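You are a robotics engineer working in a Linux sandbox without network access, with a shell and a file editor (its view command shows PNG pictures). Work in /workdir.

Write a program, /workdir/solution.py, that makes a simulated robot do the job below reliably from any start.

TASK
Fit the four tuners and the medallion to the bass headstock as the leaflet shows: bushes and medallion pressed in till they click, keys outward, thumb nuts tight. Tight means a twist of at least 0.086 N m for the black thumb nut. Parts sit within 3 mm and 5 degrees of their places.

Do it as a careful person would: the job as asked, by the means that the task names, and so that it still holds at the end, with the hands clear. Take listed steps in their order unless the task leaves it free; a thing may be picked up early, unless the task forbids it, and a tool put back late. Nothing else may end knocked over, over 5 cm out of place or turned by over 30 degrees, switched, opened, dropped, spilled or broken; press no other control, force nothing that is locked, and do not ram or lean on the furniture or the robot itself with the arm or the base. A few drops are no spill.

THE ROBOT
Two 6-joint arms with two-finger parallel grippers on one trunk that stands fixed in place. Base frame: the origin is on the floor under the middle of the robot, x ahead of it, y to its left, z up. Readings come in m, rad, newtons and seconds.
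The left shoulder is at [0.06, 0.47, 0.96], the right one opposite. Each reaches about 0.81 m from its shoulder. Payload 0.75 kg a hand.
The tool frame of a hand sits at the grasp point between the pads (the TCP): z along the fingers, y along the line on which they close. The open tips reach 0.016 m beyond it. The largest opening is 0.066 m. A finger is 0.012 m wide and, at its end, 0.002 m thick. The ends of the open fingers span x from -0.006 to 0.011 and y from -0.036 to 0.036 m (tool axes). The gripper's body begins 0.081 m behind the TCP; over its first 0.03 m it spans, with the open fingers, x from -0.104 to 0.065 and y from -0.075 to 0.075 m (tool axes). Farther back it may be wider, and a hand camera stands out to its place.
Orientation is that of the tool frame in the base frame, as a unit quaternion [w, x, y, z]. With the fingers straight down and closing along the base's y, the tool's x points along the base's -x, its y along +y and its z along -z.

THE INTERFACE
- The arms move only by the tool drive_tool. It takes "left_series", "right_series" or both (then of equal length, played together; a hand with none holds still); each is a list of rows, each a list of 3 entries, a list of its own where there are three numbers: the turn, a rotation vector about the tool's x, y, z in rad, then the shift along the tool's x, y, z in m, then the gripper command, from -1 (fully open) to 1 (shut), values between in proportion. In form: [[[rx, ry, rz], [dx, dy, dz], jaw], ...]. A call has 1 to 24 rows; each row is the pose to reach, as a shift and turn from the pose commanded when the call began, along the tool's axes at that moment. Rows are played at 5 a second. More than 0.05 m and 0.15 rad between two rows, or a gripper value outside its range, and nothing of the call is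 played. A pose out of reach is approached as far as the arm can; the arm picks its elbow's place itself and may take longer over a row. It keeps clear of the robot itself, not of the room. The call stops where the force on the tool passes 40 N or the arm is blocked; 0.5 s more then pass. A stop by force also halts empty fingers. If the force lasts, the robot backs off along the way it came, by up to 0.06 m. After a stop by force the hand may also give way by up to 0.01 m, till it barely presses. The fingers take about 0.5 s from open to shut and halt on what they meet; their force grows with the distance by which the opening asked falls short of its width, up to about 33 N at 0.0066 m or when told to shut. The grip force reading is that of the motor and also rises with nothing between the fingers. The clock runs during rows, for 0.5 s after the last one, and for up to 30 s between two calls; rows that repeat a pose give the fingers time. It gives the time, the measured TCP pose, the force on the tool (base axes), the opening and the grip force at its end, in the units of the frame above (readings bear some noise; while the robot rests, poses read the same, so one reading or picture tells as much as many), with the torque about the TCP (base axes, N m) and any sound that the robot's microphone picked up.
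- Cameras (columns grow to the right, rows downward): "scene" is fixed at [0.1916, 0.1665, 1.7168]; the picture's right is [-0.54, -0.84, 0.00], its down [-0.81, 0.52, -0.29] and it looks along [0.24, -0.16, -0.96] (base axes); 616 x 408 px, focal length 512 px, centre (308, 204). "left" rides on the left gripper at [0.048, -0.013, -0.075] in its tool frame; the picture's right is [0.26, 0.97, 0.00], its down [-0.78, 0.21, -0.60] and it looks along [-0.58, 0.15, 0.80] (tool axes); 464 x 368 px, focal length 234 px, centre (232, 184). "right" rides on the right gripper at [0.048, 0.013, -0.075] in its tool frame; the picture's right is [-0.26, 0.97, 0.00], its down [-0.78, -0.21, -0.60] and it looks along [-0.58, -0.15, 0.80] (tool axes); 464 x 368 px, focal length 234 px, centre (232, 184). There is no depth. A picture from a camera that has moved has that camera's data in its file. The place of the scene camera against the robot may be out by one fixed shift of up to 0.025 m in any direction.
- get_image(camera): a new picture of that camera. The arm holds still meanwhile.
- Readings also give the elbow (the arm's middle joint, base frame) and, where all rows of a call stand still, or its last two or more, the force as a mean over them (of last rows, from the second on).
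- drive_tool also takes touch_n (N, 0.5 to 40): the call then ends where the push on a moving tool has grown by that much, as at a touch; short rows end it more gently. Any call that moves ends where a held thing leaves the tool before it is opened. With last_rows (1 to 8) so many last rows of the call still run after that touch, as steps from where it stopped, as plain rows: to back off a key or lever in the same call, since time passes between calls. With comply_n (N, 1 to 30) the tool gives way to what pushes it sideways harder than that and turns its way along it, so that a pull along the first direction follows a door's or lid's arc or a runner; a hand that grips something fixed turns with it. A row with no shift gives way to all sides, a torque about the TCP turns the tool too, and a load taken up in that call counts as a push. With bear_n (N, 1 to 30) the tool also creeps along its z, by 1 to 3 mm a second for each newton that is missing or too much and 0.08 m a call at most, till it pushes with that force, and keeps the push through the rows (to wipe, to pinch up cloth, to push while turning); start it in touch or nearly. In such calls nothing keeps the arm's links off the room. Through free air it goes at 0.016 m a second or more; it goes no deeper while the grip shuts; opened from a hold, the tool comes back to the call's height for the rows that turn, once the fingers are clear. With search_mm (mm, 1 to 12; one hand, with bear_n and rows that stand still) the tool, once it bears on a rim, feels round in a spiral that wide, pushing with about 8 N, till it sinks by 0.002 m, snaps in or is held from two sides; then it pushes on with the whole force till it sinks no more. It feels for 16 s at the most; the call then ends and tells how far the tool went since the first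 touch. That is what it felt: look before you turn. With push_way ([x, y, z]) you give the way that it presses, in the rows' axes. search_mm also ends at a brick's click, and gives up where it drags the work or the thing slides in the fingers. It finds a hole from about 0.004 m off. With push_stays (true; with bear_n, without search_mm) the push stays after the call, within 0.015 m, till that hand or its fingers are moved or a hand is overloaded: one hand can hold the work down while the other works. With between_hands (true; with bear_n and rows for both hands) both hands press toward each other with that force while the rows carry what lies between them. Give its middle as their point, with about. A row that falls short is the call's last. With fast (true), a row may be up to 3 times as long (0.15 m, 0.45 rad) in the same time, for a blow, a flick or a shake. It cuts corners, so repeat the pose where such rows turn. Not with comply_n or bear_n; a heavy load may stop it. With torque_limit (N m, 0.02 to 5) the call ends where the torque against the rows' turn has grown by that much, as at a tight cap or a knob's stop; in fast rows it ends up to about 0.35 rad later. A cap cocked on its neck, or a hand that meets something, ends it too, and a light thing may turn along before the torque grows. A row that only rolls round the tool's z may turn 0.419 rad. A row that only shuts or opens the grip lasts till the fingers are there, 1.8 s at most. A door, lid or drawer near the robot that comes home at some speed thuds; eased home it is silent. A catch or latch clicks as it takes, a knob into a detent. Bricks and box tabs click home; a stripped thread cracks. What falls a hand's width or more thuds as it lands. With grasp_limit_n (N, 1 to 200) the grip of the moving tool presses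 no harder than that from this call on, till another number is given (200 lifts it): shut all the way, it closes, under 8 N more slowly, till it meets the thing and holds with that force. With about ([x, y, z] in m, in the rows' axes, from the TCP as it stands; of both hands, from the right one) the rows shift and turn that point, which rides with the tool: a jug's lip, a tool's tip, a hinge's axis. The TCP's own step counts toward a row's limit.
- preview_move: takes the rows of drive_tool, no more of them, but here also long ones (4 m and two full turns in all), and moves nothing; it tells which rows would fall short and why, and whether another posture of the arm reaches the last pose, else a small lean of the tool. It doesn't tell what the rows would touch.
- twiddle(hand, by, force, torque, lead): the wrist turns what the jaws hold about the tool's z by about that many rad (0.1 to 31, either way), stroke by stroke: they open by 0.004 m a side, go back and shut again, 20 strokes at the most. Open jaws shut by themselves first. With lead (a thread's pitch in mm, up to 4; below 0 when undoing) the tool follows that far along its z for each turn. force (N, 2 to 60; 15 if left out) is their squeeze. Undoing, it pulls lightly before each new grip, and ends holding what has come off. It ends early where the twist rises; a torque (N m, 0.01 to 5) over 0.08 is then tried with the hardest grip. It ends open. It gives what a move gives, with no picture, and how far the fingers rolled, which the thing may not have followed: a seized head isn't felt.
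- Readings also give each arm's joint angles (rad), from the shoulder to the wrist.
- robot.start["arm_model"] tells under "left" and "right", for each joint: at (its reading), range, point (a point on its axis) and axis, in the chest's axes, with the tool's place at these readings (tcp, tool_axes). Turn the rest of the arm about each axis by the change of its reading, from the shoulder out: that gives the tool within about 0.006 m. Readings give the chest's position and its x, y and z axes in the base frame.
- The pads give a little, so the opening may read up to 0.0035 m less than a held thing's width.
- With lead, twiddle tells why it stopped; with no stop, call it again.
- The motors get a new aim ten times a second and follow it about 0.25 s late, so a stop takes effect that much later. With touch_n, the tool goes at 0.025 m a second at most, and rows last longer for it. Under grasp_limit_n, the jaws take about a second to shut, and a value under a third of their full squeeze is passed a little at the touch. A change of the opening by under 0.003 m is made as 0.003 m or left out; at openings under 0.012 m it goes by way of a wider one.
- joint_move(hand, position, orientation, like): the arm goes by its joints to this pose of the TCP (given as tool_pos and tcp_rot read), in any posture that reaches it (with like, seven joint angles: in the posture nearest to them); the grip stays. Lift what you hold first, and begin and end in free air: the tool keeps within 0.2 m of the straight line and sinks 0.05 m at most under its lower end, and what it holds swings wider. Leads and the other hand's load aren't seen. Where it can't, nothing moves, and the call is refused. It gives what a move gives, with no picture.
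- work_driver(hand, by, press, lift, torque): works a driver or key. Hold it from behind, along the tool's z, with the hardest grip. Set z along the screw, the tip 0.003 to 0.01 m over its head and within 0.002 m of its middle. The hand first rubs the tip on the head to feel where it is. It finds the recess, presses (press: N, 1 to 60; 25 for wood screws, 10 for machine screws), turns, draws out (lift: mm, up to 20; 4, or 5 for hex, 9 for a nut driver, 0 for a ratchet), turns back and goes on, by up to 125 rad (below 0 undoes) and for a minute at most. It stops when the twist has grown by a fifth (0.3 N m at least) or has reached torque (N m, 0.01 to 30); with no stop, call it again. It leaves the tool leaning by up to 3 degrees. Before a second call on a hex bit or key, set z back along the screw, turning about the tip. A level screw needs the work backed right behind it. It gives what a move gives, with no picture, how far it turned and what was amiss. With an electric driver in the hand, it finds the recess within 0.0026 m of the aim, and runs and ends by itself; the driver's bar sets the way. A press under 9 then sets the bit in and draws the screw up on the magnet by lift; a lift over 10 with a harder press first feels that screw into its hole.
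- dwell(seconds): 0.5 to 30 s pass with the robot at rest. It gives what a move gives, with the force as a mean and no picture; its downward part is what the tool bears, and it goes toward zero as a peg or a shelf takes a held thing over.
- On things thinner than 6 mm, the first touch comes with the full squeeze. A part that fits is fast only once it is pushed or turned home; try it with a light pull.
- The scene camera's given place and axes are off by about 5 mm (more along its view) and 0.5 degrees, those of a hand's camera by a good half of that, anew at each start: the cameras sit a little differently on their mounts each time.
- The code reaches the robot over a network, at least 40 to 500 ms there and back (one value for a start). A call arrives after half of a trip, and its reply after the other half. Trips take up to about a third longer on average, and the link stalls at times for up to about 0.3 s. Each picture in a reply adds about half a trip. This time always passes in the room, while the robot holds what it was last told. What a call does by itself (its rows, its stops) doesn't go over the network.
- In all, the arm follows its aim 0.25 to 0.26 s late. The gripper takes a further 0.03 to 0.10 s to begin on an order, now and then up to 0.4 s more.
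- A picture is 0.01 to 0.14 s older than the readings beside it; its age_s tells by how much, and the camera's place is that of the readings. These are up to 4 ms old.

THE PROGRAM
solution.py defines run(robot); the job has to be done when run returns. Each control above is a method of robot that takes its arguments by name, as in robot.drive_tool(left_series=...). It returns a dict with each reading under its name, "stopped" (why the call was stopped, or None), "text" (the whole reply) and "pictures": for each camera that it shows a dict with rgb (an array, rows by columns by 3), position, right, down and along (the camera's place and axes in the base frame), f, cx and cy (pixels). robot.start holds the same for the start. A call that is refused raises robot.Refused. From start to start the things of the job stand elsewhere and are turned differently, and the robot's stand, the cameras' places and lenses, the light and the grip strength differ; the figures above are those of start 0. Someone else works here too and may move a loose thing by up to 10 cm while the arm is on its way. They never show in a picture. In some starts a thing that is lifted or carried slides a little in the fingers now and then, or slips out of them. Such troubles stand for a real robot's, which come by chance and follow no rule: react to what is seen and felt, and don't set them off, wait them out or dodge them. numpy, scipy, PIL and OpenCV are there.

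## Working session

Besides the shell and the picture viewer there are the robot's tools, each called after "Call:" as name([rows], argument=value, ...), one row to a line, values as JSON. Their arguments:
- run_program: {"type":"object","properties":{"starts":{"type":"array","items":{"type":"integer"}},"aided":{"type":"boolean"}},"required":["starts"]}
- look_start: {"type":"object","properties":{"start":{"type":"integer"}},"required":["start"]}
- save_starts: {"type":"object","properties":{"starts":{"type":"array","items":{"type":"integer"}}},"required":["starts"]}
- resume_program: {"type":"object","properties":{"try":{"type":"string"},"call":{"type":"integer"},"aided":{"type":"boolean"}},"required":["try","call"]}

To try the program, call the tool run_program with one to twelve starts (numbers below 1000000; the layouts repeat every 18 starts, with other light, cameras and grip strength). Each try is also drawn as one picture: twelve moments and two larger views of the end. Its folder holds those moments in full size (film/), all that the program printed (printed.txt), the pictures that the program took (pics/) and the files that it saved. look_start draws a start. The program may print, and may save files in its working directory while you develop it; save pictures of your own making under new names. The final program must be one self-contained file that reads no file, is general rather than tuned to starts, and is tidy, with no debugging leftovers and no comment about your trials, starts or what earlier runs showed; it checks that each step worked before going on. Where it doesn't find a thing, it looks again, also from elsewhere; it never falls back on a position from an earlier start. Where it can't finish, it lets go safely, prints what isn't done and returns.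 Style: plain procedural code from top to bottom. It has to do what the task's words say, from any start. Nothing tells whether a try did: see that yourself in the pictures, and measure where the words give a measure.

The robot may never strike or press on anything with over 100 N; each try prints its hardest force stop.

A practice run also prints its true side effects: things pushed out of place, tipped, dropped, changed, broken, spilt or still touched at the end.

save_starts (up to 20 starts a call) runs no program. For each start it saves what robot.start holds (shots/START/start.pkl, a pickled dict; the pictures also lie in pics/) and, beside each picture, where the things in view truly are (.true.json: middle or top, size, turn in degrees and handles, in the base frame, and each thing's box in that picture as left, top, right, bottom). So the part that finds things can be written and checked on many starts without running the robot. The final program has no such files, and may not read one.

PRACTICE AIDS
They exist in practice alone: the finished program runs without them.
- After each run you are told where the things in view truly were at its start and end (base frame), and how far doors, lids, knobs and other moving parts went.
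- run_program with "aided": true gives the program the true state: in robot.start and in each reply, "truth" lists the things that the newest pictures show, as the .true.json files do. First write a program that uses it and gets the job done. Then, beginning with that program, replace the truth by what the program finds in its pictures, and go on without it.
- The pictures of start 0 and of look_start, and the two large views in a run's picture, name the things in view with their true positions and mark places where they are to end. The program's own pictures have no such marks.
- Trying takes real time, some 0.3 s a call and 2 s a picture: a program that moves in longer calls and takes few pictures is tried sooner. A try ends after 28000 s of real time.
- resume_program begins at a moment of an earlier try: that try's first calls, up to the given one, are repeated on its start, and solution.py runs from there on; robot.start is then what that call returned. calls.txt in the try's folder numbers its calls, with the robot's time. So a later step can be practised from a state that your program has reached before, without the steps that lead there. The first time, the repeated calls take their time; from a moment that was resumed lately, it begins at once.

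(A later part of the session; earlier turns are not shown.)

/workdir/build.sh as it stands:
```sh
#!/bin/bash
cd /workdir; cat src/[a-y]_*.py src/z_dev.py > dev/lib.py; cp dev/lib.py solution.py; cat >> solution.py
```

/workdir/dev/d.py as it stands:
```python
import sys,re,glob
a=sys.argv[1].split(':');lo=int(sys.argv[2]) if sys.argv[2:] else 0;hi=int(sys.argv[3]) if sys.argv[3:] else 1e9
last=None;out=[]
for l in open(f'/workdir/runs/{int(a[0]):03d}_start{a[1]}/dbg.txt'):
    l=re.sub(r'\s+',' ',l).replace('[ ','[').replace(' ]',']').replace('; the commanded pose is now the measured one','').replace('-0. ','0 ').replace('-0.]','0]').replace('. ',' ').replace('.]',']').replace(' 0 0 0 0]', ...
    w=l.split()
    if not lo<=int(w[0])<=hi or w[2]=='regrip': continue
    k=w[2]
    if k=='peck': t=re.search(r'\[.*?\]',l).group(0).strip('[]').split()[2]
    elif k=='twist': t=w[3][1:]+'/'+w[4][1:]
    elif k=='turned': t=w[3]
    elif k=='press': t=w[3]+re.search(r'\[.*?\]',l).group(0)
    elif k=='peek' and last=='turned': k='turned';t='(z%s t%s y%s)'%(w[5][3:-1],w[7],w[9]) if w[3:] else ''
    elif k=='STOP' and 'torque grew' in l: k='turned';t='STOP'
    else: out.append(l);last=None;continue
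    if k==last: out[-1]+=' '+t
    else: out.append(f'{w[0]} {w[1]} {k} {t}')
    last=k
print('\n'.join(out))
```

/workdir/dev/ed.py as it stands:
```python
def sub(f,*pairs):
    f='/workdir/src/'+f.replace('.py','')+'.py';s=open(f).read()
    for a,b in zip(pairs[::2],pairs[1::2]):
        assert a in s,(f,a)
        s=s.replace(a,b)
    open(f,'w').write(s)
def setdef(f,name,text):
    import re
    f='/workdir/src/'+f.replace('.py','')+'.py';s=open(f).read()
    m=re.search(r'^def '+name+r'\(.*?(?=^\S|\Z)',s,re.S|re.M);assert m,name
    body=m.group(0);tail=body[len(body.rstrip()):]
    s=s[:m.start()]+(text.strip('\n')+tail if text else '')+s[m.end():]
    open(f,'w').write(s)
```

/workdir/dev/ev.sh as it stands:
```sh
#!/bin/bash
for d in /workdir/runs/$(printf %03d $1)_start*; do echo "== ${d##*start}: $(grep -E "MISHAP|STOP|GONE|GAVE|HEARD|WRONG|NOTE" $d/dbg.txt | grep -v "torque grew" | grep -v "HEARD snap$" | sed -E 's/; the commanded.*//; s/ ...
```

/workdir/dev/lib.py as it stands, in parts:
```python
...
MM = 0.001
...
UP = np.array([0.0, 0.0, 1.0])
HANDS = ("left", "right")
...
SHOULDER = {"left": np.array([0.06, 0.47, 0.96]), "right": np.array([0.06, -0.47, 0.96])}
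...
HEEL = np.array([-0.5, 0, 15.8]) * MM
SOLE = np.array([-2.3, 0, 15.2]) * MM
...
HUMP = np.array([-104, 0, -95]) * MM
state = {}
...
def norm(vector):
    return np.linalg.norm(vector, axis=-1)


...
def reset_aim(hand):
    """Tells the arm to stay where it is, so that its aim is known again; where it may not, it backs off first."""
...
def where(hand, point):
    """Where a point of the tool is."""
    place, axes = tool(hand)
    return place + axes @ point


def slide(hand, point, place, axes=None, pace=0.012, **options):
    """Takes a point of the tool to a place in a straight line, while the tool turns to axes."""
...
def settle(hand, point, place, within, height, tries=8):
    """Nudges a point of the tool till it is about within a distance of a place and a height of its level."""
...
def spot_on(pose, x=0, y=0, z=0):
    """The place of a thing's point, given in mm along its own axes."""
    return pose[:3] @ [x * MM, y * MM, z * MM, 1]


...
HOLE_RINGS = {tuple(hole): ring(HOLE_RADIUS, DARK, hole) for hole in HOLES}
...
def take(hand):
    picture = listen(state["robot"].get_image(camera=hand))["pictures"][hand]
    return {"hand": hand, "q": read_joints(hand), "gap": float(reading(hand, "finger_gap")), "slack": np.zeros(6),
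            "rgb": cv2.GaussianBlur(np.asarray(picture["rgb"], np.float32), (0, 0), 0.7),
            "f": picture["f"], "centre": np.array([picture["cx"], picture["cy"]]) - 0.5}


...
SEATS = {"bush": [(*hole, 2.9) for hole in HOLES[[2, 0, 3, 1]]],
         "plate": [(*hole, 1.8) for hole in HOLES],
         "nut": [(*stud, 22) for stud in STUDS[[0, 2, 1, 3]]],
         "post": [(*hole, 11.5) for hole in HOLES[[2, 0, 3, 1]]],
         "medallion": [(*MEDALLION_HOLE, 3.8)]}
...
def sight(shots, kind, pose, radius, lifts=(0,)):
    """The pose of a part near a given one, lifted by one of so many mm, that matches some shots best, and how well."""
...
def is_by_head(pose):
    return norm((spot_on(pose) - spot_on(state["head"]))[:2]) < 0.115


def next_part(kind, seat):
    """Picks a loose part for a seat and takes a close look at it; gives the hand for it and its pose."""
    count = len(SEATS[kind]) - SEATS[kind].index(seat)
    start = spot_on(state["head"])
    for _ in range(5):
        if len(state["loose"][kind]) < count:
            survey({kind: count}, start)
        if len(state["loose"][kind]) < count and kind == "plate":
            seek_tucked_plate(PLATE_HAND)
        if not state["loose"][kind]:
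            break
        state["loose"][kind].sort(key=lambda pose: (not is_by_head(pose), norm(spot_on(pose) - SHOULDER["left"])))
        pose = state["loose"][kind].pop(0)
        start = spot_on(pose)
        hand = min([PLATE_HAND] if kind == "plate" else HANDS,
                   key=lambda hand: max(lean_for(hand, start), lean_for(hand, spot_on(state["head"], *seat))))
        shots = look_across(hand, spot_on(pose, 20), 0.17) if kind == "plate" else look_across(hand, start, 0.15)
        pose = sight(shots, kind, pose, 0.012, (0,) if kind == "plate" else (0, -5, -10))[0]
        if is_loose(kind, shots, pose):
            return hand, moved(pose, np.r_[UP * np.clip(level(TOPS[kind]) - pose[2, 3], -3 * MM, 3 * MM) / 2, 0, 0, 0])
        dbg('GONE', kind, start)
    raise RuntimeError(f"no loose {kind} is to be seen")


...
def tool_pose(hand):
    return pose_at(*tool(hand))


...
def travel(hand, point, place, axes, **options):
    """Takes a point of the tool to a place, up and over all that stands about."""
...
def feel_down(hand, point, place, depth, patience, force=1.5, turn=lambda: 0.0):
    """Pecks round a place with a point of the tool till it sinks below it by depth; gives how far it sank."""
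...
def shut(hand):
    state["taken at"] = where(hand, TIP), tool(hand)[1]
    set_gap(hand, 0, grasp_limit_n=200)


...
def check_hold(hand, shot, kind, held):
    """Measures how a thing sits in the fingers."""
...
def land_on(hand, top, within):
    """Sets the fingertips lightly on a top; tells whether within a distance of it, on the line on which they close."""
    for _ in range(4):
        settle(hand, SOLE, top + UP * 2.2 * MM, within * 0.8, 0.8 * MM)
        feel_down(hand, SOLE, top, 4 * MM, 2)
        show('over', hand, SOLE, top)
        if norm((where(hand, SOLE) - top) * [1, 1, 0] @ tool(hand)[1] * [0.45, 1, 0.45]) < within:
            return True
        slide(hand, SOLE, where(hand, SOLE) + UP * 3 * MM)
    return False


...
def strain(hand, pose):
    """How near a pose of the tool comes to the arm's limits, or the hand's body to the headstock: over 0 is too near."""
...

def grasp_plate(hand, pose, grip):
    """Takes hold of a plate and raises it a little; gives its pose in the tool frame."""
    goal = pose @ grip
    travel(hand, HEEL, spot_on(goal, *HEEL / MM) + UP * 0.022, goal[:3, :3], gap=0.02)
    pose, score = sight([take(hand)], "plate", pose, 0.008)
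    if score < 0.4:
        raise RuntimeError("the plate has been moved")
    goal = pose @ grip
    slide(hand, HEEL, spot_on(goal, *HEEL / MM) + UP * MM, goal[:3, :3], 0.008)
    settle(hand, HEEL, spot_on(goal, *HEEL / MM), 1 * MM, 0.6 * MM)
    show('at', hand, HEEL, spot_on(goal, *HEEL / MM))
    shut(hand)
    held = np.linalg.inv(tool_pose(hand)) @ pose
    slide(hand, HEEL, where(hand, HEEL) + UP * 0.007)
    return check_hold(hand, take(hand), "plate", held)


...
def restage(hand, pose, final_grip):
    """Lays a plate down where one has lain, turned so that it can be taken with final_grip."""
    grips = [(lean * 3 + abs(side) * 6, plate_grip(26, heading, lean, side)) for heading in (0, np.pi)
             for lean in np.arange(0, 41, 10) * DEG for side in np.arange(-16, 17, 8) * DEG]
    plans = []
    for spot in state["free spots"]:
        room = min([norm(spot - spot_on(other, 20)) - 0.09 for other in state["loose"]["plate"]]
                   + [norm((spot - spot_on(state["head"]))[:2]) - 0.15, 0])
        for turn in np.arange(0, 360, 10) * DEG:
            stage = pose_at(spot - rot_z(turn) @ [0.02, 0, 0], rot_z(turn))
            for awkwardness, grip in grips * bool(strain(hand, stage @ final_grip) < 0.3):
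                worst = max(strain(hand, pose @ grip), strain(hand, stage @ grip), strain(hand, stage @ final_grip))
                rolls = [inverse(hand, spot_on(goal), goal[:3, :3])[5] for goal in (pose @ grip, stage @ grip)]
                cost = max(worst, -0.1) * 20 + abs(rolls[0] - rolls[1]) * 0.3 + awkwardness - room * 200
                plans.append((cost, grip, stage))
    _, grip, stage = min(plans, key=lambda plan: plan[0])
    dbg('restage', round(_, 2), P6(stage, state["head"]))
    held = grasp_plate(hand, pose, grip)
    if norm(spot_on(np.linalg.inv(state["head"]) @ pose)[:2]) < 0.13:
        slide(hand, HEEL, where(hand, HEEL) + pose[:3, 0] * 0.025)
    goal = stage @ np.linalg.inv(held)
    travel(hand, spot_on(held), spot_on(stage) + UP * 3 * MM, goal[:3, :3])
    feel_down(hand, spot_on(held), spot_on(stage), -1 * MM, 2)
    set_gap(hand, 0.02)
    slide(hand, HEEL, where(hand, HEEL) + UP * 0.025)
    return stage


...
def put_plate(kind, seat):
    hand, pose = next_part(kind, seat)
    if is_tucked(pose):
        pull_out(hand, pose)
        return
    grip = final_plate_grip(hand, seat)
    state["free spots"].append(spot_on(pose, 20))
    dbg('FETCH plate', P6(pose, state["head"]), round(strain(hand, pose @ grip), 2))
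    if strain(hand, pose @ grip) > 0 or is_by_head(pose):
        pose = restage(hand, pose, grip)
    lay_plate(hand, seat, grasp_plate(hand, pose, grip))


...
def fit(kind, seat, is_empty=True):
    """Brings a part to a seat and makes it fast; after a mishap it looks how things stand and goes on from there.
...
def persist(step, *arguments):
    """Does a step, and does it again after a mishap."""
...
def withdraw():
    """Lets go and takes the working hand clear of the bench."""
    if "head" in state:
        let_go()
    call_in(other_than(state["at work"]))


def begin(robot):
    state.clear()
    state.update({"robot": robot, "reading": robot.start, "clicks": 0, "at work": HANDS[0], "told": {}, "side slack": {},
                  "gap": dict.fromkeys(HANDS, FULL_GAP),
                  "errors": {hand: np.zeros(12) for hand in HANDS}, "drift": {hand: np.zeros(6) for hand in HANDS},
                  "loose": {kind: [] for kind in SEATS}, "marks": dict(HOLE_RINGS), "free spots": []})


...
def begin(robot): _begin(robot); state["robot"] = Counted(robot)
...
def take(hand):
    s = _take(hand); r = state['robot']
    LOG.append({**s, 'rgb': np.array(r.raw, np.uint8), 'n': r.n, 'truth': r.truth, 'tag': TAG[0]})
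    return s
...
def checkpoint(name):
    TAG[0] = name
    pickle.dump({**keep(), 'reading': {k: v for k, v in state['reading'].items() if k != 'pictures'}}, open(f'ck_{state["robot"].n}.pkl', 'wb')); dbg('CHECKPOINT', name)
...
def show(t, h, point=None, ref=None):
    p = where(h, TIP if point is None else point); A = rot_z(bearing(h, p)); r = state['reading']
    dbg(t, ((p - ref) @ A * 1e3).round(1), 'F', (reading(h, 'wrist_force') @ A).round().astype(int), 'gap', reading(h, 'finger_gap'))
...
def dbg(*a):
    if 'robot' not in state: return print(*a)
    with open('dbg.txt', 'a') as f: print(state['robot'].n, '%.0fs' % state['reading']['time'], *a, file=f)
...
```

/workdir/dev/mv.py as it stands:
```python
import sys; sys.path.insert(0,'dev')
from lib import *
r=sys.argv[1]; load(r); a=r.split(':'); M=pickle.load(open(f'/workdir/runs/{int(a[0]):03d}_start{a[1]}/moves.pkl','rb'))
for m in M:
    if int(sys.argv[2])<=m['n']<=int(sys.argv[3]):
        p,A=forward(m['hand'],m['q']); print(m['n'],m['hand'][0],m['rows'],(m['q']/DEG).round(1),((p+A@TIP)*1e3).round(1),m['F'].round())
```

```bash
cd /workdir; cat > /tmp/e.py <<'E'
from ed import *
sub('f_skill','''        state["loose"][kind].sort(key=lambda pose: (not is_by_head(pose), norm(spot_on(pose) - SHOULDER["left"])))
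''','''        state["loose"][kind].sort(key=rank)
''','''def next_part(''','''def rank(pose):
    """Sorts the parts, near ones first; one by the headstock goes as soon as there is a free spot to turn it on."""
    return is_by_head(pose) != bool(state["free spots"]), norm(spot_on(pose) - SHOULDER["left"])


def next_part(''')
setdef('h_plate','grasp_plate','''
def risk(hand, pose):
    """The strain of a pose in which to take a plate, or how like it is to one in which that has failed."""
    likeness = [0.2 - 3 * sum(norm(spot_on(pose - failed, *point / MM)) for point in (HEEL, HUMP))
                for failed in state["failed grasps"]]
    return max([strain(hand, pose)] + likeness)


def grasp_plate(hand, pose, grip):
    """Takes hold of a plate and raises it a little; gives its pose in the tool frame."""
    goal = pose @ grip
    state["failed grasps"].append(goal)
    travel(hand, HEEL, spot_on(goal, *HEEL / MM) + UP * 0.022, goal[:3, :3], gap=0.02)
    pose, score = sight([take(hand)], "plate", pose, 0.008)
    if score < 0.4:
        raise RuntimeError("the plate has been moved")
    goal = pose @ grip
    place = spot_on(goal, *HEEL / MM)
    slide(hand, HEEL, place + UP * MM, goal[:3, :3], 0.008)
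    if where(hand, HEEL)[2] > place[2] + 0.009:
        raise RuntimeError("something is in the hand's way")
    settle(hand, HEEL, place, 1 * MM, 0.6 * MM)
    show('at', hand, HEEL, place)
    shut(hand)
    held = np.linalg.inv(tool_pose(hand)) @ pose
    slide(hand, HEEL, where(hand, HEEL) + UP * 0.007)
    held = check_hold(hand, take(hand), "plate", held)
    state["failed grasps"].pop()
    return held
''')
sub('h_plate','worst = max(strain(hand, pose @ grip), strain(hand, stage @ grip), strain(hand, stage @ final_grip))','worst = max(risk(hand, pose @ grip), strain(hand, stage @ grip), risk(hand, stage @ final_grip))',
'    if strain(hand, pose @ grip) > 0 or','    if risk(hand, pose @ grip) > 0 or')
sub('m_job','''"marks": dict(HOLE_RINGS), "free spots": []})''','''"marks": dict(HOLE_RINGS), "free spots": [], "failed grasps": []})''')
E
cd dev; PYTHONPATH=. python /tmp/e.py && cd .. && cat > dev/x_p.py <<'E'
def _run(robot):
    begin(robot)
    for hand in HANDS: reset_aim(hand)
    for hand in HANDS: persist(park, hand)
    persist(find_headstock)
    try:
        for seat in SEATS['plate']:
            checkpoint('plate'); fit('plate', seat)
        dbg('DONE')
    except RuntimeError as e: print('GAVE UP', e)
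    withdraw()
E
python dev/final.py; ./build.sh < dev/x_p.py; for s in 102 103 104 106 107 108 110 111; do echo $s $(grep CHECK runs/066_start$s/dbg.txt | awk '{printf "%s:%s ", substr($4,1,2), $1}'); done; dev/ev.sh 66 5 | grep -vE "== (100|101|105|109)"
```

```text
unused {'run'} lines 1577 long []
102 su:53 bu:69 bu:126 bu:205 bu:294 pl:363 pl:419 pl:481 pl:584 nu:640 nu:796 nu:920 nu:1066 po:1210 po:1268 po:1323 po:1381 me:1434
103 su:53 bu:69 bu:270 bu:335 bu:395 pl:446 pl:502 pl:694 pl:736 nu:797 nu:931 nu:1047 nu:1188 po:1335 po:1384 po:1442 po:1500 me:1554
104 su:53 bu:69 bu:154 bu:263 bu:325 pl:377 pl:455 pl:494 pl:534 nu:600 nu:763 nu:914 nu:1057 po:1294 po:1355 po:1416 po:1465 me:1519
106 su:53 bu:71 bu:129 bu:338 bu:431 pl:522 pl:574 pl:631 pl:670 nu:710 nu:864 nu:999 nu:1181 po:1329 po:1386 po:1442 po:1497 me:1555
107 su:53 bu:69 bu:145 bu:210 bu:299 pl:359 pl:427 pl:544 pl:588 nu:649 nu:794 nu:930 nu:1098 po:1232 po:1331 po:1392 po:1443 me:1495
108 su:53 bu:69 bu:138 bu:190 bu:249 pl:368 pl:424 pl:492 pl:534 nu:579 nu:709 nu:849 nu:979 po:1122 po:1179 po:1270 po:1321 me:1436
110 su:53 bu:69 bu:139 bu:192 bu:249 pl:330 pl:440 pl:483 pl:522 nu:564 nu:720 nu:859 nu:987 po:1131 po:1187 po:1243 po:1295 me:1348
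111 su:53 bu:69 bu:132 bu:258 bu:343 pl:415 pl:472 pl:530 pl:577 nu:642 nu:782 nu:907 nu:1048 po:1182 po:1236 po:1299 po:1352 me:1410
== 102: 493 MISHAP the plate has been moved|
== 103: 513 MISHAP the plate has been moved|597 NOTE pull [ -34.5 48.7 -42.2 0. -0. -173.5] 0.04203058980784636 [-0.06 -0. -0. ]|607 STOP row 10 (left): left the tool|
== 104: 1064 NOTE askew|1509 HEARD pop|
== 106: 485 STOP row 2 (left): 40 N |
== 107: 450 STOP row 4 (left): left the tool|1042 STOP row 24 (left): left the tool|
== 108: 
== 110: 366 MISHAP the plate has been moved|
== 111: 
```

```bash
cd /workdir; python dev/d.py 66:104 1495 1520 | grep -vE " head |sight" | cut -c1-150; echo; python dev/d.py 66:106 470 522 | grep -vE " head |sight" | cut -c1-150; for s in 106 111; do tail -12 runs/066_start$s/dbg.txt | grep -E "HEARD|placed|DONE"; done
```

```text
1497 2826s swing [0.4 0 -0.2] 0.52
1499 2828s hold [-0.1 0] 0.72 tilt 0.2 gap 0.0213
1501 2832s dab 0 0
1502 2833s peck 1.7 -1.9 -3.3 -4 -7.4 -10.5 -13
1509 2845s HEARD pop
1509 2845s peck -15.4
1510 2845s hold [-0.2 -0.1] 0.7 tilt 0.2 gap 0.0211
1510 2845s askew 3.2
1511 2847s HEARD snap
1519 2856s placed 0.66
1519 2856s CHECKPOINT medallion

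481 610s peck -0.4 -2.6
485 614s STOP stopped in row 2 (left hand): the force on the tool passed its limit at 40 N (the readings are from after the stop)
485 614s MISHAP stopped in row 2 (left hand): the force on the tool passed its limit at 40 N (the readings are from after the stop)
493 622s placed 0.87
508 640s peck 0.4 -0.3 -0.1 -0.3 -0.3
512 645s over [0.1 -0.2 -0.3] F [0 -1 1] gap 0.0128
513 646s press 5[-0.2 -0.3 -0.1] 8[-0.1 -0.3 -0.4] 11[-0.1 -0.3 -0.6] 14[-0.3 -0.4 -0.5] 17[-0.3 -0.4 -0.6] 20[-0.3 -0.4 -1]
519 652s HEARD snap
519 652s press 23[-0.9 -0.6 -1.9]
522 656s CHECKPOINT plate
1594 2471s placed 0.92 
1606 2486s HEARD snap
1608 2489s DONE
1446 2115s placed 0.91 
1459 2129s HEARD snap
1461 2132s DONE
```

```bash
cd /workdir; cat > /tmp/a.py <<'E'
import glob,re,numpy as np
Z=[];A=[]
for d in sorted(glob.glob('runs/06[36]_start*')+glob.glob('runs/059_start*')):
    kind=None;last=None
    for l in open(d+'/dbg.txt'):
        w=l.split()
        if len(w)<3: continue
        if w[2]=='CHECKPOINT': kind=w[3];last=None
        if kind!='bush': continue
        if w[2]=='over': last=np.array(re.search(r'\[(.*?)\]',l).group(1).split(),float);A.append(last)
        if 'HEARD snap' in l and last is not None: Z.append(last)
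Z=np.array(Z);A=np.array(A)
b=np.arange(-5,3.1,0.5)
print(b);print(np.histogram(Z[:,2],b)[0]);print(np.histogram(A[:,2],b)[0])
E
python /tmp/a.py; python dev/mv.py 66:106 476 486
```

```text
[-5.  -4.5 -4.  -3.5 -3.  -2.5 -2.  -1.5 -1.  -0.5  0.   0.5  1.   1.5
  2.   2.5  3. ]
[ 0  0  0  0  0  0  0  0  7 32 38 34  7  0  1  0]
[ 0  0  1  4  8 19 10 10 26 61 88 96 43 18  8  3]
476 l 3 [ -40.5   58.4   47.5  -10.8   47.1 -155.9] [555.1   7.6 796.4] [-0. -1.  1.]
477 l 3 [ -40.5   59.    46.5  -10.6   47.8 -156. ] [555.7   7.3 795.2] [-5.  4. -0.]
478 l 3 [ -40.5   59.    46.2  -11.    48.3 -156. ] [554.7   6.6 796.3] [-0. -0. -0.]
479 l 3 [ -40.5   59.6   45.6  -10.5   48.9 -156.2] [554.6   8.1 792.4] [ 0. -1. -1.]
480 l 3 [ -40.5   59.5   45.6  -10.6   49.1 -156.2] [554.    8.2 792.5] [ 5. -4. -2.]
481 l 3 [ -40.5   59.8   45.3  -10.4   48.9 -156.3] [555.3   7.7 791.4] [-1.  2.  0.]
482 l 3 [ -40.4   59.8   45.8  -10.2   48.4 -156.5] [555.5   8.7 789.2] [ 8. -6. -1.]
485 l 3 [ -40.3   59.6   46.3  -10.6   48.  -156.1] [555.5   9.4 788.7] [ 8. -6. -1.]
486 l 4 [ -40.3   57.4   44.4  -10.1   51.9 -157.1] [557.3   8.9 821.2] [-5.  4. -1.]
```

```bash
cd /workdir; cat > /tmp/e.py <<'E'
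from ed import *
sub('g_bush','''        feel_down(hand, SOLE, top, 4 * MM, 2)
''','''        is_borne = feel_down(hand, SOLE, top, 3 * within, 2) < 3 * within
''','''        if norm((where(hand, SOLE) - top)''','''        if is_borne and norm((where(hand, SOLE) - top)''')
E
cd dev; PYTHONPATH=. python /tmp/e.py && cd .. && python dev/final.py && ./build.sh < dev/x_p.py && echo built
```

```text
unused {'run'} lines 1577 long []
built
```

Call:
run_program(starts=[100,101,105,109,38,112,113,114,115,116,117,118], aided=true)

```text
start 100: the program ran to its end; ended at 400 s after 263 calls; force stops 0; side effects: none; picture: runs/067_start100/film.png
truly, at the start (base frame, m): tuner plate middle [0.452, 0.125, 0.746], turned -86.0 degrees; geared string post middle [0.441, -0.069, 0.769], turned -90.0 degrees; tuner plate middle [0.443, 0.311, 0.746], turned -107.0 degrees; geared string post middle [0.441, -0.123, 0.769], turned -90.0 degrees; tuner plate middle [0.557, 0.203, 0.746], turned -80.0 degrees; geared string post middle [0.441, -0.177, 0.769], turned -90.0 degrees; tuner plate middle [0.583, 0.347, 0.746], turned -77.0 degrees; geared string post middle [0.441, -0.231, 0.769], turned -90.0 degrees; brass bush middle [0.361, 0.18, 0.757], turned -90.0 degrees; black thumb nut middle [0.361, -0.07, 0.766], turned -90.0 degrees; brass bush middle [0.361, 0.13, 0.757], turned -86.0 degrees; black thumb nut middle [0.361, -0.12, 0.766], turned -90.0 degrees; brass bush middle [0.361, 0.08, 0.757], turned -90.0 degrees; black thumb nut middle [0.361, -0.17, 0.766], turned -90.0 degrees; brass bush middle [0.354, 0.045, 0.757], turned -94.0 degrees; black thumb nut middle [0.361, -0.22, 0.766], turned -90.0 degrees
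truly, at the end (base frame, m): tuner plate middle [0.577, 0.018, 0.79], turned 88.0 degrees; geared string post middle [0.441, -0.069, 0.769], turned -90.0 degrees; tuner plate middle [0.578, 0.088, 0.79], turned 90.0 degrees; tuner plate middle [0.487, 0.039, 0.79], turned -89.0 degrees; geared string post middle [0.441, -0.177, 0.769], turned -90.0 degrees; tuner plate middle [0.487, 0.109, 0.79], turned -90.0 degrees; geared string post middle [0.441, -0.231, 0.769], turned -90.0 degrees; brass bush middle [0.361, 0.18, 0.757], turned -90.0 degrees; black thumb nut middle [0.361, -0.07, 0.766], turned -90.0 degrees; brass bush middle [0.361, 0.13, 0.757], turned -86.0 degrees; black thumb nut middle [0.361, -0.12, 0.766], turned -90.0 degrees; black thumb nut middle [0.361, -0.17, 0.766], turned -90.0 degrees; brass bush middle [0.354, 0.045, 0.757], turned -94.0 degrees; black thumb nut middle [0.361, -0.22, 0.766], turned -90.0 degrees; round blue medallion middle [0.361, -0.02, 0.757], turned -90.0 degrees; black wound coil middle [0.527, 0.478, 0.746], turned -94.0 degrees

start 101: the program ran to its end; ended at 492 s after 329 calls; force stops 0; side effects: none; picture: runs/067_start101/film.png
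truly, at the start (base frame, m): tuner plate middle [0.465, 0.171, 0.746], turned -104.0 degrees; geared string post middle [0.441, -0.069, 0.769], turned -90.0 degrees; tuner plate middle [0.407, 0.273, 0.746], turned -95.0 degrees; geared string post middle [0.441, -0.123, 0.769], turned -90.0 degrees; tuner plate middle [0.576, 0.194, 0.746], turned -84.0 degrees; geared string post middle [0.441, -0.177, 0.769], turned -90.0 degrees; tuner plate middle [0.569, 0.319, 0.746], turned -63.0 degrees; geared string post middle [0.441, -0.231, 0.769], turned -90.0 degrees; brass bush middle [0.352, 0.166, 0.757], turned -80.0 degrees; black thumb nut middle [0.361, -0.07, 0.766], turned -90.0 degrees; brass bush middle [0.361, 0.13, 0.757], turned -90.0 degrees; black thumb nut middle [0.361, -0.12, 0.766], turned -90.0 degrees; brass bush middle [0.361, 0.08, 0.757], turned -90.0 degrees; black thumb nut middle [0.361, -0.17, 0.766], turned -90.0 degrees; brass bush middle [0.373, 0.016, 0.757], turned -89.0 degrees; black thumb nut middle [0.361, -0.22, 0.766], turned -90.0 degrees
truly, at the end (base frame, m): tuner plate middle [0.577, 0.018, 0.79], turned 90.0 degrees; geared string post middle [0.441, -0.069, 0.769], turned -90.0 degrees; tuner plate middle [0.577, 0.088, 0.79], turned 90.0 degrees; geared string post middle [0.441, -0.123, 0.769], turned -90.0 degrees; tuner plate middle [0.488, 0.039, 0.79], turned -90.0 degrees; geared string post middle [0.441, -0.177, 0.769], turned -90.0 degrees; tuner plate middle [0.489, 0.109, 0.79], turned -90.0 degrees; geared string post middle [0.441, -0.231, 0.769], turned -90.0 degrees; brass bush middle [0.352, 0.166, 0.757], turned -80.0 degrees; black thumb nut middle [0.361, -0.07, 0.766], turned -90.0 degrees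; brass bush middle [0.361, 0.13, 0.757], turned -90.0 degrees; black thumb nut middle [0.361, -0.12, 0.766], turned -90.0 degrees; brass bush middle [0.361, 0.08, 0.757], turned -90.0 degrees; black thumb nut middle [0.361, -0.17, 0.766], turned -90.0 degrees; brass bush middle [0.373, 0.016, 0.757], turned -89.0 degrees; black thumb nut middle [0.361, -0.22, 0.766], turned -90.0 degrees
Trouble with a plate: stopped in row 4 (left hand): the held thing left the tool; the commanded pose is now the measured one

start 105: the program ran to its end; ended at 483 s after 300 calls; force stops 0; side effects: none; picture: runs/067_start105/film.png
truly, at the start (base frame, m): tuner plate middle [0.445, 0.088, 0.746], turned -90.0 degrees; geared string post middle [0.441, -0.069, 0.769], turned -90.0 degrees; tuner plate middle [0.428, 0.304, 0.746], turned -120.0 degrees; geared string post middle [0.441, -0.123, 0.769], turned -90.0 degrees; tuner plate middle [0.512, 0.196, 0.746], turned -84.0 degrees; geared string post middle [0.441, -0.177, 0.769], turned -90.0 degrees; tuner plate middle [0.56, 0.351, 0.746], turned -87.0 degrees; geared string post middle [0.441, -0.231, 0.769], turned -90.0 degrees; brass bush middle [0.371, 0.166, 0.757], turned -93.0 degrees; black thumb nut middle [0.361, -0.07, 0.766], turned -90.0 degrees; brass bush middle [0.352, 0.116, 0.757], turned -87.0 degrees; black thumb nut middle [0.361, -0.12, 0.766], turned -90.0 degrees; brass bush middle [0.361, 0.08, 0.757], turned -90.0 degrees; black thumb nut middle [0.361, -0.17, 0.766], turned -90.0 degrees; brass bush middle [0.361, 0.03, 0.757], turned -90.0 degrees; black thumb nut middle [0.361, -0.22, 0.766], turned -90.0 degrees
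truly, at the end (base frame, m): tuner plate middle [0.577, 0.018, 0.79], turned 90.0 degrees; geared string post middle [0.441, -0.069, 0.769], turned -90.0 degrees; tuner plate middle [0.579, 0.087, 0.79], turned 90.0 degrees; geared string post middle [0.441, -0.123, 0.769], turned -90.0 degrees; tuner plate middle [0.488, 0.108, 0.79], turned -90.0 degrees; geared string post middle [0.441, -0.177, 0.769], turned -90.0 degrees; tuner plate middle [0.487, 0.039, 0.79], turned -90.0 degrees; geared string post middle [0.441, -0.231, 0.769], turned -90.0 degrees; brass bush middle [0.371, 0.166, 0.757], turned -93.0 degrees; black thumb nut middle [0.361, -0.07, 0.766], turned -90.0 degrees; brass bush middle [0.352, 0.116, 0.757], turned -87.0 degrees; black thumb nut middle [0.361, -0.12, 0.766], turned -90.0 degrees; brass bush middle [0.361, 0.08, 0.757], turned -90.0 degrees; black thumb nut middle [0.361, -0.17, 0.766], turned -90.0 degrees; brass bush middle [0.361, 0.03, 0.757], turned -90.0 degrees; black thumb nut middle [0.361, -0.22, 0.766], turned -90.0 degrees
Trouble with a plate: stopped in row 6 (left hand): the held thing left the tool; the commanded pose is now the measured one

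start 109: the program ran to its end; ended at 433 s after 258 calls; force stops 0; side effects: none; picture: runs/067_start109/film.png
truly, at the start (base frame, m): tuner plate middle [0.461, 0.142, 0.746], turned -88.0 degrees; geared string post middle [0.441, -0.069, 0.769], turned -90.0 degrees; tuner plate middle [0.433, 0.295, 0.746], turned -68.0 degrees; geared string post middle [0.441, -0.123, 0.769], turned -90.0 degrees; tuner plate middle [0.568, 0.177, 0.746], turned -80.0 degrees; geared string post middle [0.441, -0.177, 0.769], turned -90.0 degrees; tuner plate middle [0.57, 0.329, 0.746], turned -76.0 degrees; geared string post middle [0.441, -0.231, 0.769], turned -90.0 degrees; brass bush middle [0.36, 0.18, 0.757], turned -91.0 degrees; black thumb nut middle [0.361, -0.07, 0.766], turned -90.0 degrees; brass bush middle [0.361, 0.13, 0.757], turned -90.0 degrees; black thumb nut middle [0.361, -0.12, 0.766], turned -90.0 degrees; brass bush middle [0.35, 0.097, 0.757], turned -88.0 degrees; black thumb nut middle [0.361, -0.17, 0.766], turned -90.0 degrees; brass bush middle [0.361, 0.03, 0.757], turned -90.0 degrees; black thumb nut middle [0.361, -0.22, 0.766], turned -90.0 degrees
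truly, at the end (base frame, m): tuner plate middle [0.577, 0.018, 0.79], turned 89.0 degrees; geared string post middle [0.441, -0.069, 0.769], turned -90.0 degrees; tuner plate middle [0.579, 0.087, 0.79], turned 90.0 degrees; geared string post middle [0.441, -0.123, 0.769], turned -90.0 degrees; tuner plate middle [0.488, 0.039, 0.79], turned -90.0 degrees; geared string post middle [0.441, -0.177, 0.769], turned -90.0 degrees; tuner plate middle [0.488, 0.109, 0.79], turned -91.0 degrees; geared string post middle [0.441, -0.231, 0.769], turned -90.0 degrees; brass bush middle [0.36, 0.18, 0.757], turned -91.0 degrees; black thumb nut middle [0.361, -0.07, 0.766], turned -90.0 degrees; brass bush middle [0.361, 0.13, 0.757], turned -90.0 degrees; black thumb nut middle [0.361, -0.12, 0.766], turned -90.0 degrees; brass bush middle [0.35, 0.097, 0.757], turned -88.0 degrees; black thumb nut middle [0.361, -0.17, 0.766], turned -90.0 degrees; brass bush middle [0.361, 0.03, 0.757], turned -90.0 degrees; black thumb nut middle [0.361, -0.22, 0.766], turned -90.0 degrees

start 38: the program ran to its end; ended at 394 s after 258 calls; force stops 0; side effects: none; picture: runs/067_start38/film.png
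truly, at the start (base frame, m): tuner plate middle [0.46, 0.117, 0.746], turned -120.0 degrees; geared string post middle [0.441, -0.069, 0.769], turned -90.0 degrees; tuner plate middle [0.453, 0.282, 0.746], turned -59.0 degrees; geared string post middle [0.441, -0.123, 0.769], turned -90.0 degrees; tuner plate middle [0.574, 0.203, 0.746], turned -89.0 degrees; geared string post middle [0.441, -0.177, 0.769], turned -90.0 degrees; tuner plate middle [0.614, 0.334, 0.746], turned -62.0 degrees; geared string post middle [0.441, -0.231, 0.769], turned -90.0 degrees; brass bush middle [0.361, 0.18, 0.757], turned -90.0 degrees; black thumb nut middle [0.361, -0.07, 0.766], turned -90.0 degrees; brass bush middle [0.354, 0.115, 0.757], turned -93.0 degrees; black thumb nut middle [0.361, -0.12, 0.766], turned -90.0 degrees; brass bush middle [0.361, 0.08, 0.757], turned -90.0 degrees; black thumb nut middle [0.361, -0.17, 0.766], turned -90.0 degrees; brass bush middle [0.361, 0.03, 0.757], turned -90.0 degrees; black thumb nut middle [0.361, -0.22, 0.766], turned -90.0 degrees
truly, at the end (base frame, m): tuner plate middle [0.578, 0.018, 0.79], turned 90.0 degrees; geared string post middle [0.441, -0.069, 0.769], turned -90.0 degrees; tuner plate middle [0.578, 0.087, 0.79], turned 90.0 degrees; geared string post middle [0.441, -0.123, 0.769], turned -90.0 degrees; tuner plate middle [0.488, 0.038, 0.79], turned -90.0 degrees; geared string post middle [0.441, -0.177, 0.769], turned -90.0 degrees; tuner plate middle [0.488, 0.109, 0.79], turned -91.0 degrees; geared string post middle [0.441, -0.231, 0.769], turned -90.0 degrees; brass bush middle [0.361, 0.18, 0.757], turned -90.0 degrees; black thumb nut middle [0.361, -0.07, 0.766], turned -90.0 degrees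; brass bush middle [0.354, 0.115, 0.757], turned -93.0 degrees; black thumb nut middle [0.361, -0.12, 0.766], turned -90.0 degrees; brass bush middle [0.361, 0.08, 0.757], turned -90.0 degrees; black thumb nut middle [0.361, -0.17, 0.766], turned -90.0 degrees; brass bush middle [0.361, 0.03, 0.757], turned -90.0 degrees; black thumb nut middle [0.361, -0.22, 0.766], turned -90.0 degrees

start 112: the program ran to its end; ended at 433 s after 274 calls; force stops 0; side effects: none; picture: runs/067_start112/film.png
truly, at the start (base frame, m): tuner plate middle [0.46, 0.17, 0.746], turned -61.0 degrees; geared string post middle [0.441, -0.069, 0.769], turned -90.0 degrees; tuner plate middle [0.473, 0.305, 0.746], turned -94.0 degrees; geared string post middle [0.441, -0.123, 0.769], turned -90.0 degrees; tuner plate middle [0.576, 0.202, 0.746], turned -76.0 degrees; geared string post middle [0.441, -0.177, 0.769], turned -90.0 degrees; tuner plate middle [0.614, 0.349, 0.746], turned -57.0 degrees; geared string post middle [0.441, -0.231, 0.769], turned -90.0 degrees; brass bush middle [0.349, 0.189, 0.757], turned -89.0 degrees; black thumb nut middle [0.361, -0.07, 0.766], turned -90.0 degrees; brass bush middle [0.361, 0.13, 0.757], turned -90.0 degrees; black thumb nut middle [0.361, -0.12, 0.766], turned -90.0 degrees; brass bush middle [0.365, 0.096, 0.757], turned -93.0 degrees; black thumb nut middle [0.361, -0.17, 0.766], turned -90.0 degrees; brass bush middle [0.361, 0.03, 0.757], turned -90.0 degrees; black thumb nut middle [0.361, -0.22, 0.766], turned -90.0 degrees
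truly, at the end (base frame, m): tuner plate middle [0.578, 0.017, 0.79], turned 89.0 degrees; geared string post middle [0.441, -0.069, 0.769], turned -90.0 degrees; tuner plate middle [0.578, 0.087, 0.79], turned 91.0 degrees; geared string post middle [0.441, -0.123, 0.769], turned -90.0 degrees; tuner plate middle [0.488, 0.038, 0.79], turned -90.0 degrees; geared string post middle [0.441, -0.177, 0.769], turned -90.0 degrees; tuner plate middle [0.488, 0.109, 0.79], turned -90.0 degrees; geared string post middle [0.441, -0.231, 0.769], turned -90.0 degrees; brass bush middle [0.349, 0.189, 0.757], turned -89.0 degrees; black thumb nut middle [0.361, -0.07, 0.766], turned -90.0 degrees; brass bush middle [0.361, 0.13, 0.757], turned -90.0 degrees; black thumb nut middle [0.361, -0.12, 0.766], turned -90.0 degrees; brass bush middle [0.365, 0.096, 0.757], turned -93.0 degrees; black thumb nut middle [0.361, -0.17, 0.766], turned -90.0 degrees; brass bush middle [0.361, 0.03, 0.757], turned -90.0 degrees; black thumb nut middle [0.361, -0.22, 0.766], turned -90.0 degrees

start 113: the program ran to its end; ended at 454 s after 283 calls; force stops 0; side effects: none; picture: runs/067_start113/film.png
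truly, at the start (base frame, m): tuner plate middle [0.449, 0.16, 0.746], turned -105.0 degrees; geared string post middle [0.441, -0.069, 0.769], turned -90.0 degrees; tuner plate middle [0.372, 0.328, 0.746], turned -75.0 degrees; geared string post middle [0.441, -0.123, 0.769], turned -90.0 degrees; tuner plate middle [0.568, 0.216, 0.746], turned -83.0 degrees; geared string post middle [0.441, -0.177, 0.769], turned -90.0 degrees; tuner plate middle [0.503, 0.332, 0.746], turned -78.0 degrees; geared string post middle [0.441, -0.231, 0.769], turned -90.0 degrees; brass bush middle [0.361, 0.18, 0.757], turned -90.0 degrees; black thumb nut middle [0.361, -0.07, 0.766], turned -90.0 degrees; brass bush middle [0.361, 0.13, 0.757], turned -90.0 degrees; black thumb nut middle [0.361, -0.12, 0.766], turned -90.0 degrees; brass bush middle [0.361, 0.08, 0.757], turned -90.0 degrees; black thumb nut middle [0.361, -0.17, 0.766], turned -90.0 degrees; brass bush middle [0.361, 0.03, 0.757], turned -90.0 degrees; black thumb nut middle [0.361, -0.22, 0.766], turned -90.0 degrees
truly, at the end (base frame, m): tuner plate middle [0.577, 0.017, 0.79], turned 88.0 degrees; geared string post middle [0.441, -0.069, 0.769], turned -90.0 degrees; tuner plate middle [0.578, 0.087, 0.79], turned 89.0 degrees; geared string post middle [0.441, -0.123, 0.769], turned -90.0 degrees; tuner plate middle [0.487, 0.039, 0.79], turned -90.0 degrees; geared string post middle [0.441, -0.177, 0.769], turned -90.0 degrees; tuner plate middle [0.489, 0.109, 0.79], turned -91.0 degrees; geared string post middle [0.441, -0.231, 0.769], turned -90.0 degrees; brass bush middle [0.361, 0.18, 0.757], turned -90.0 degrees; black thumb nut middle [0.361, -0.07, 0.766], turned -90.0 degrees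; brass bush middle [0.361, 0.13, 0.757], turned -90.0 degrees; black thumb nut middle [0.361, -0.12, 0.766], turned -90.0 degrees; brass bush middle [0.361, 0.08, 0.757], turned -90.0 degrees; black thumb nut middle [0.361, -0.17, 0.766], turned -90.0 degrees; brass bush middle [0.361, 0.03, 0.757], turned -90.0 degrees; black thumb nut middle [0.361, -0.22, 0.766], turned -90.0 degrees
Trouble with a plate: stopped in row 6 (left hand): the held thing left the tool; the commanded pose is now the measured one

start 114: the program ran to its end; ended at 503 s after 261 calls; force stops 0; side effects: none; picture: runs/067_start114/film.png
truly, at the start (base frame, m): tuner plate middle [0.462, 0.142, 0.746], turned -95.0 degrees; geared string post middle [0.441, -0.069, 0.769], turned -90.0 degrees; tuner plate middle [0.449, 0.309, 0.746], turned -96.0 degrees; geared string post middle [0.441, -0.123, 0.769], turned -90.0 degrees; tuner plate middle [0.578, 0.178, 0.746], turned -77.0 degrees; geared string post middle [0.441, -0.177, 0.769], turned -90.0 degrees; tuner plate middle [0.561, 0.315, 0.746], turned -62.0 degrees; geared string post middle [0.441, -0.231, 0.769], turned -90.0 degrees; brass bush middle [0.352, 0.163, 0.757], turned -88.0 degrees; black thumb nut middle [0.361, -0.07, 0.766], turned -90.0 degrees; brass bush middle [0.362, 0.129, 0.757], turned -84.0 degrees; black thumb nut middle [0.361, -0.12, 0.766], turned -90.0 degrees; brass bush middle [0.361, 0.08, 0.757], turned -90.0 degrees; black thumb nut middle [0.361, -0.17, 0.766], turned -90.0 degrees; brass bush middle [0.361, 0.03, 0.757], turned -90.0 degrees; black thumb nut middle [0.361, -0.22, 0.766], turned -90.0 degrees
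truly, at the end (base frame, m): tuner plate middle [0.577, 0.018, 0.79], turned 89.0 degrees; geared string post middle [0.441, -0.069, 0.769], turned -90.0 degrees; tuner plate middle [0.578, 0.088, 0.79], turned 90.0 degrees; geared string post middle [0.441, -0.123, 0.769], turned -90.0 degrees; tuner plate middle [0.487, 0.039, 0.79], turned -90.0 degrees; geared string post middle [0.441, -0.177, 0.769], turned -90.0 degrees; tuner plate middle [0.488, 0.109, 0.79], turned -91.0 degrees; geared string post middle [0.441, -0.231, 0.769], turned -90.0 degrees; brass bush middle [0.352, 0.163, 0.757], turned -88.0 degrees; black thumb nut middle [0.361, -0.07, 0.766], turned -90.0 degrees; brass bush middle [0.362, 0.129, 0.757], turned -84.0 degrees; black thumb nut middle [0.361, -0.12, 0.766], turned -90.0 degrees; brass bush middle [0.361, 0.08, 0.757], turned -90.0 degrees; black thumb nut middle [0.361, -0.17, 0.766], turned -90.0 degrees; brass bush middle [0.361, 0.03, 0.757], turned -90.0 degrees; black thumb nut middle [0.361, -0.22, 0.766], turned -90.0 degrees

start 115: the program ran to its end; ended at 472 s after 250 calls; force stops 0; side effects: none; picture: runs/067_start115/film.png
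truly, at the start (base frame, m): tuner plate middle [0.465, 0.181, 0.746], turned -120.0 degrees; geared string post middle [0.441, -0.069, 0.769], turned -90.0 degrees; tuner plate middle [0.446, 0.326, 0.746], turned -121.0 degrees; geared string post middle [0.441, -0.123, 0.769], turned -90.0 degrees; tuner plate middle [0.573, 0.22, 0.746], turned -92.0 degrees; geared string post middle [0.441, -0.177, 0.769], turned -90.0 degrees; tuner plate middle [0.607, 0.351, 0.746], turned -84.0 degrees; geared string post middle [0.441, -0.231, 0.769], turned -90.0 degrees; brass bush middle [0.352, 0.193, 0.757], turned -78.0 degrees; black thumb nut middle [0.361, -0.07, 0.766], turned -90.0 degrees; brass bush middle [0.368, 0.143, 0.757], turned -92.0 degrees; black thumb nut middle [0.361, -0.12, 0.766], turned -90.0 degrees; brass bush middle [0.361, 0.08, 0.757], turned -90.0 degrees; black thumb nut middle [0.361, -0.17, 0.766], turned -90.0 degrees; brass bush middle [0.361, 0.03, 0.757], turned -90.0 degrees; black thumb nut middle [0.361, -0.22, 0.766], turned -90.0 degrees
truly, at the end (base frame, m): tuner plate middle [0.577, 0.018, 0.79], turned 89.0 degrees; geared string post middle [0.441, -0.069, 0.769], turned -90.0 degrees; tuner plate middle [0.578, 0.088, 0.79], turned 90.0 degrees; geared string post middle [0.441, -0.123, 0.769], turned -90.0 degrees; tuner plate middle [0.487, 0.039, 0.79], turned -90.0 degrees; geared string post middle [0.441, -0.177, 0.769], turned -90.0 degrees; tuner plate middle [0.488, 0.109, 0.79], turned -90.0 degrees; geared string post middle [0.441, -0.231, 0.769], turned -90.0 degrees; brass bush middle [0.352, 0.193, 0.757], turned -78.0 degrees; black thumb nut middle [0.361, -0.07, 0.766], turned -90.0 degrees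; brass bush middle [0.368, 0.143, 0.757], turned -92.0 degrees; black thumb nut middle [0.361, -0.12, 0.766], turned -90.0 degrees; brass bush middle [0.361, 0.08, 0.757], turned -90.0 degrees; black thumb nut middle [0.361, -0.17, 0.766], turned -90.0 degrees; brass bush middle [0.361, 0.03, 0.757], turned -90.0 degrees; black thumb nut middle [0.361, -0.22, 0.766], turned -90.0 degrees

start 116: the program ran to its end; ended at 481 s after 270 calls; force stops 0; side effects: none; picture: runs/067_start116/film.png
truly, at the start (base frame, m): tuner plate middle [0.454, 0.121, 0.746], turned -86.0 degrees; geared string post middle [0.441, -0.069, 0.769], turned -90.0 degrees; tuner plate middle [0.47, 0.325, 0.746], turned -85.0 degrees; geared string post middle [0.441, -0.123, 0.769], turned -90.0 degrees; tuner plate middle [0.569, 0.184, 0.746], turned -78.0 degrees; geared string post middle [0.441, -0.177, 0.769], turned -90.0 degrees; tuner plate middle [0.58, 0.338, 0.746], turned -94.0 degrees; geared string post middle [0.441, -0.231, 0.769], turned -90.0 degrees; brass bush middle [0.361, 0.18, 0.757], turned -90.0 degrees; black thumb nut middle [0.361, -0.07, 0.766], turned -90.0 degrees; brass bush middle [0.36, 0.115, 0.757], turned -75.0 degrees; black thumb nut middle [0.361, -0.12, 0.766], turned -90.0 degrees; brass bush middle [0.361, 0.08, 0.757], turned -90.0 degrees; black thumb nut middle [0.361, -0.17, 0.766], turned -90.0 degrees; brass bush middle [0.355, 0.015, 0.757], turned -95.0 degrees; black thumb nut middle [0.361, -0.22, 0.766], turned -90.0 degrees
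truly, at the end (base frame, m): tuner plate middle [0.577, 0.017, 0.79], turned 88.0 degrees; geared string post middle [0.441, -0.069, 0.769], turned -90.0 degrees; tuner plate middle [0.578, 0.087, 0.79], turned 90.0 degrees; geared string post middle [0.441, -0.123, 0.769], turned -90.0 degrees; tuner plate middle [0.487, 0.039, 0.79], turned -89.0 degrees; geared string post middle [0.441, -0.177, 0.769], turned -90.0 degrees; tuner plate middle [0.489, 0.109, 0.79], turned -91.0 degrees; geared string post middle [0.441, -0.231, 0.769], turned -90.0 degrees; brass bush middle [0.361, 0.18, 0.757], turned -90.0 degrees; black thumb nut middle [0.361, -0.07, 0.766], turned -90.0 degrees; brass bush middle [0.36, 0.115, 0.757], turned -75.0 degrees; black thumb nut middle [0.361, -0.12, 0.766], turned -90.0 degrees; brass bush middle [0.361, 0.08, 0.757], turned -90.0 degrees; black thumb nut middle [0.361, -0.17, 0.766], turned -90.0 degrees; brass bush middle [0.355, 0.015, 0.757], turned -95.0 degrees; black thumb nut middle [0.361, -0.22, 0.766], turned -90.0 degrees

start 117: the program ran to its end; ended at 446 s after 296 calls; force stops 0; side effects: none; picture: runs/067_start117/film.png
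truly, at the start (base frame, m): tuner plate middle [0.446, 0.147, 0.746], turned -73.0 degrees; geared string post middle [0.441, -0.069, 0.769], turned -90.0 degrees; tuner plate middle [0.445, 0.299, 0.746], turned -90.0 degrees; geared string post middle [0.441, -0.123, 0.769], turned -90.0 degrees; tuner plate middle [0.558, 0.193, 0.746], turned -93.0 degrees; geared string post middle [0.441, -0.177, 0.769], turned -90.0 degrees; tuner plate middle [0.581, 0.335, 0.746], turned -101.0 degrees; geared string post middle [0.441, -0.231, 0.769], turned -90.0 degrees; brass bush middle [0.361, 0.18, 0.757], turned -90.0 degrees; black thumb nut middle [0.361, -0.07, 0.766], turned -90.0 degrees; brass bush middle [0.361, 0.13, 0.757], turned -90.0 degrees; black thumb nut middle [0.361, -0.12, 0.766], turned -90.0 degrees; brass bush middle [0.361, 0.08, 0.757], turned -90.0 degrees; black thumb nut middle [0.361, -0.17, 0.766], turned -90.0 degrees; brass bush middle [0.361, 0.03, 0.757], turned -90.0 degrees; black thumb nut middle [0.361, -0.22, 0.766], turned -90.0 degrees
truly, at the end (base frame, m): tuner plate middle [0.577, 0.017, 0.79], turned 88.0 degrees; geared string post middle [0.441, -0.069, 0.769], turned -90.0 degrees; tuner plate middle [0.578, 0.088, 0.79], turned 90.0 degrees; tuner plate middle [0.487, 0.039, 0.79], turned -90.0 degrees; geared string post middle [0.441, -0.177, 0.769], turned -90.0 degrees; tuner plate middle [0.488, 0.109, 0.79], turned -91.0 degrees; geared string post middle [0.441, -0.231, 0.769], turned -90.0 degrees; brass bush middle [0.361, 0.18, 0.757], turned -90.0 degrees; black thumb nut middle [0.361, -0.07, 0.766], turned -90.0 degrees; brass bush middle [0.361, 0.13, 0.757], turned -90.0 degrees; black thumb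 nut middle [0.361, -0.12, 0.766], turned -90.0 degrees; brass bush middle [0.361, 0.08, 0.757], turned -90.0 degrees; black thumb nut middle [0.361, -0.17, 0.766], turned -90.0 degrees; brass bush middle [0.361, 0.03, 0.757], turned -90.0 degrees; black thumb nut middle [0.361, -0.22, 0.766], turned -90.0 degrees; round blue medallion middle [0.361, -0.02, 0.757], turned -90.0 degrees

start 118: the program ran to its end; ended at 413 s after 272 calls; force stops 0; side effects: none; picture: runs/067_start118/film.png
truly, at the start (base frame, m): tuner plate middle [0.452, 0.125, 0.746], turned -86.0 degrees; geared string post middle [0.441, -0.069, 0.769], turned -90.0 degrees; tuner plate middle [0.443, 0.311, 0.746], turned -107.0 degrees; geared string post middle [0.441, -0.123, 0.769], turned -90.0 degrees; tuner plate middle [0.557, 0.202, 0.746], turned -80.0 degrees; geared string post middle [0.441, -0.177, 0.769], turned -90.0 degrees; tuner plate middle [0.583, 0.346, 0.746], turned -77.0 degrees; geared string post middle [0.441, -0.231, 0.769], turned -90.0 degrees; brass bush middle [0.361, 0.18, 0.757], turned -90.0 degrees; black thumb nut middle [0.361, -0.07, 0.766], turned -90.0 degrees; brass bush middle [0.361, 0.129, 0.757], turned -86.0 degrees; black thumb nut middle [0.361, -0.12, 0.766], turned -90.0 degrees; brass bush middle [0.361, 0.08, 0.757], turned -90.0 degrees; black thumb nut middle [0.361, -0.17, 0.766], turned -90.0 degrees; brass bush middle [0.354, 0.045, 0.757], turned -94.0 degrees; black thumb nut middle [0.361, -0.22, 0.766], turned -90.0 degrees
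truly, at the end (base frame, m): tuner plate middle [0.577, 0.017, 0.79], turned 88.0 degrees; geared string post middle [0.441, -0.069, 0.769], turned -90.0 degrees; tuner plate middle [0.578, 0.088, 0.79], turned 90.0 degrees; geared string post middle [0.441, -0.123, 0.769], turned -90.0 degrees; tuner plate middle [0.487, 0.039, 0.79], turned -89.0 degrees; geared string post middle [0.441, -0.177, 0.769], turned -90.0 degrees; tuner plate middle [0.488, 0.109, 0.79], turned -91.0 degrees; geared string post middle [0.441, -0.231, 0.769], turned -90.0 degrees; brass bush middle [0.361, 0.18, 0.757], turned -90.0 degrees; black thumb nut middle [0.361, -0.07, 0.766], turned -90.0 degrees; brass bush middle [0.361, 0.129, 0.757], turned -86.0 degrees; black thumb nut middle [0.361, -0.12, 0.766], turned -90.0 degrees; brass bush middle [0.361, 0.08, 0.757], turned -90.0 degrees; black thumb nut middle [0.361, -0.17, 0.766], turned -90.0 degrees; brass bush middle [0.354, 0.045, 0.757], turned -94.0 degrees; black thumb nut middle [0.361, -0.22, 0.766], turned -90.0 degrees
```

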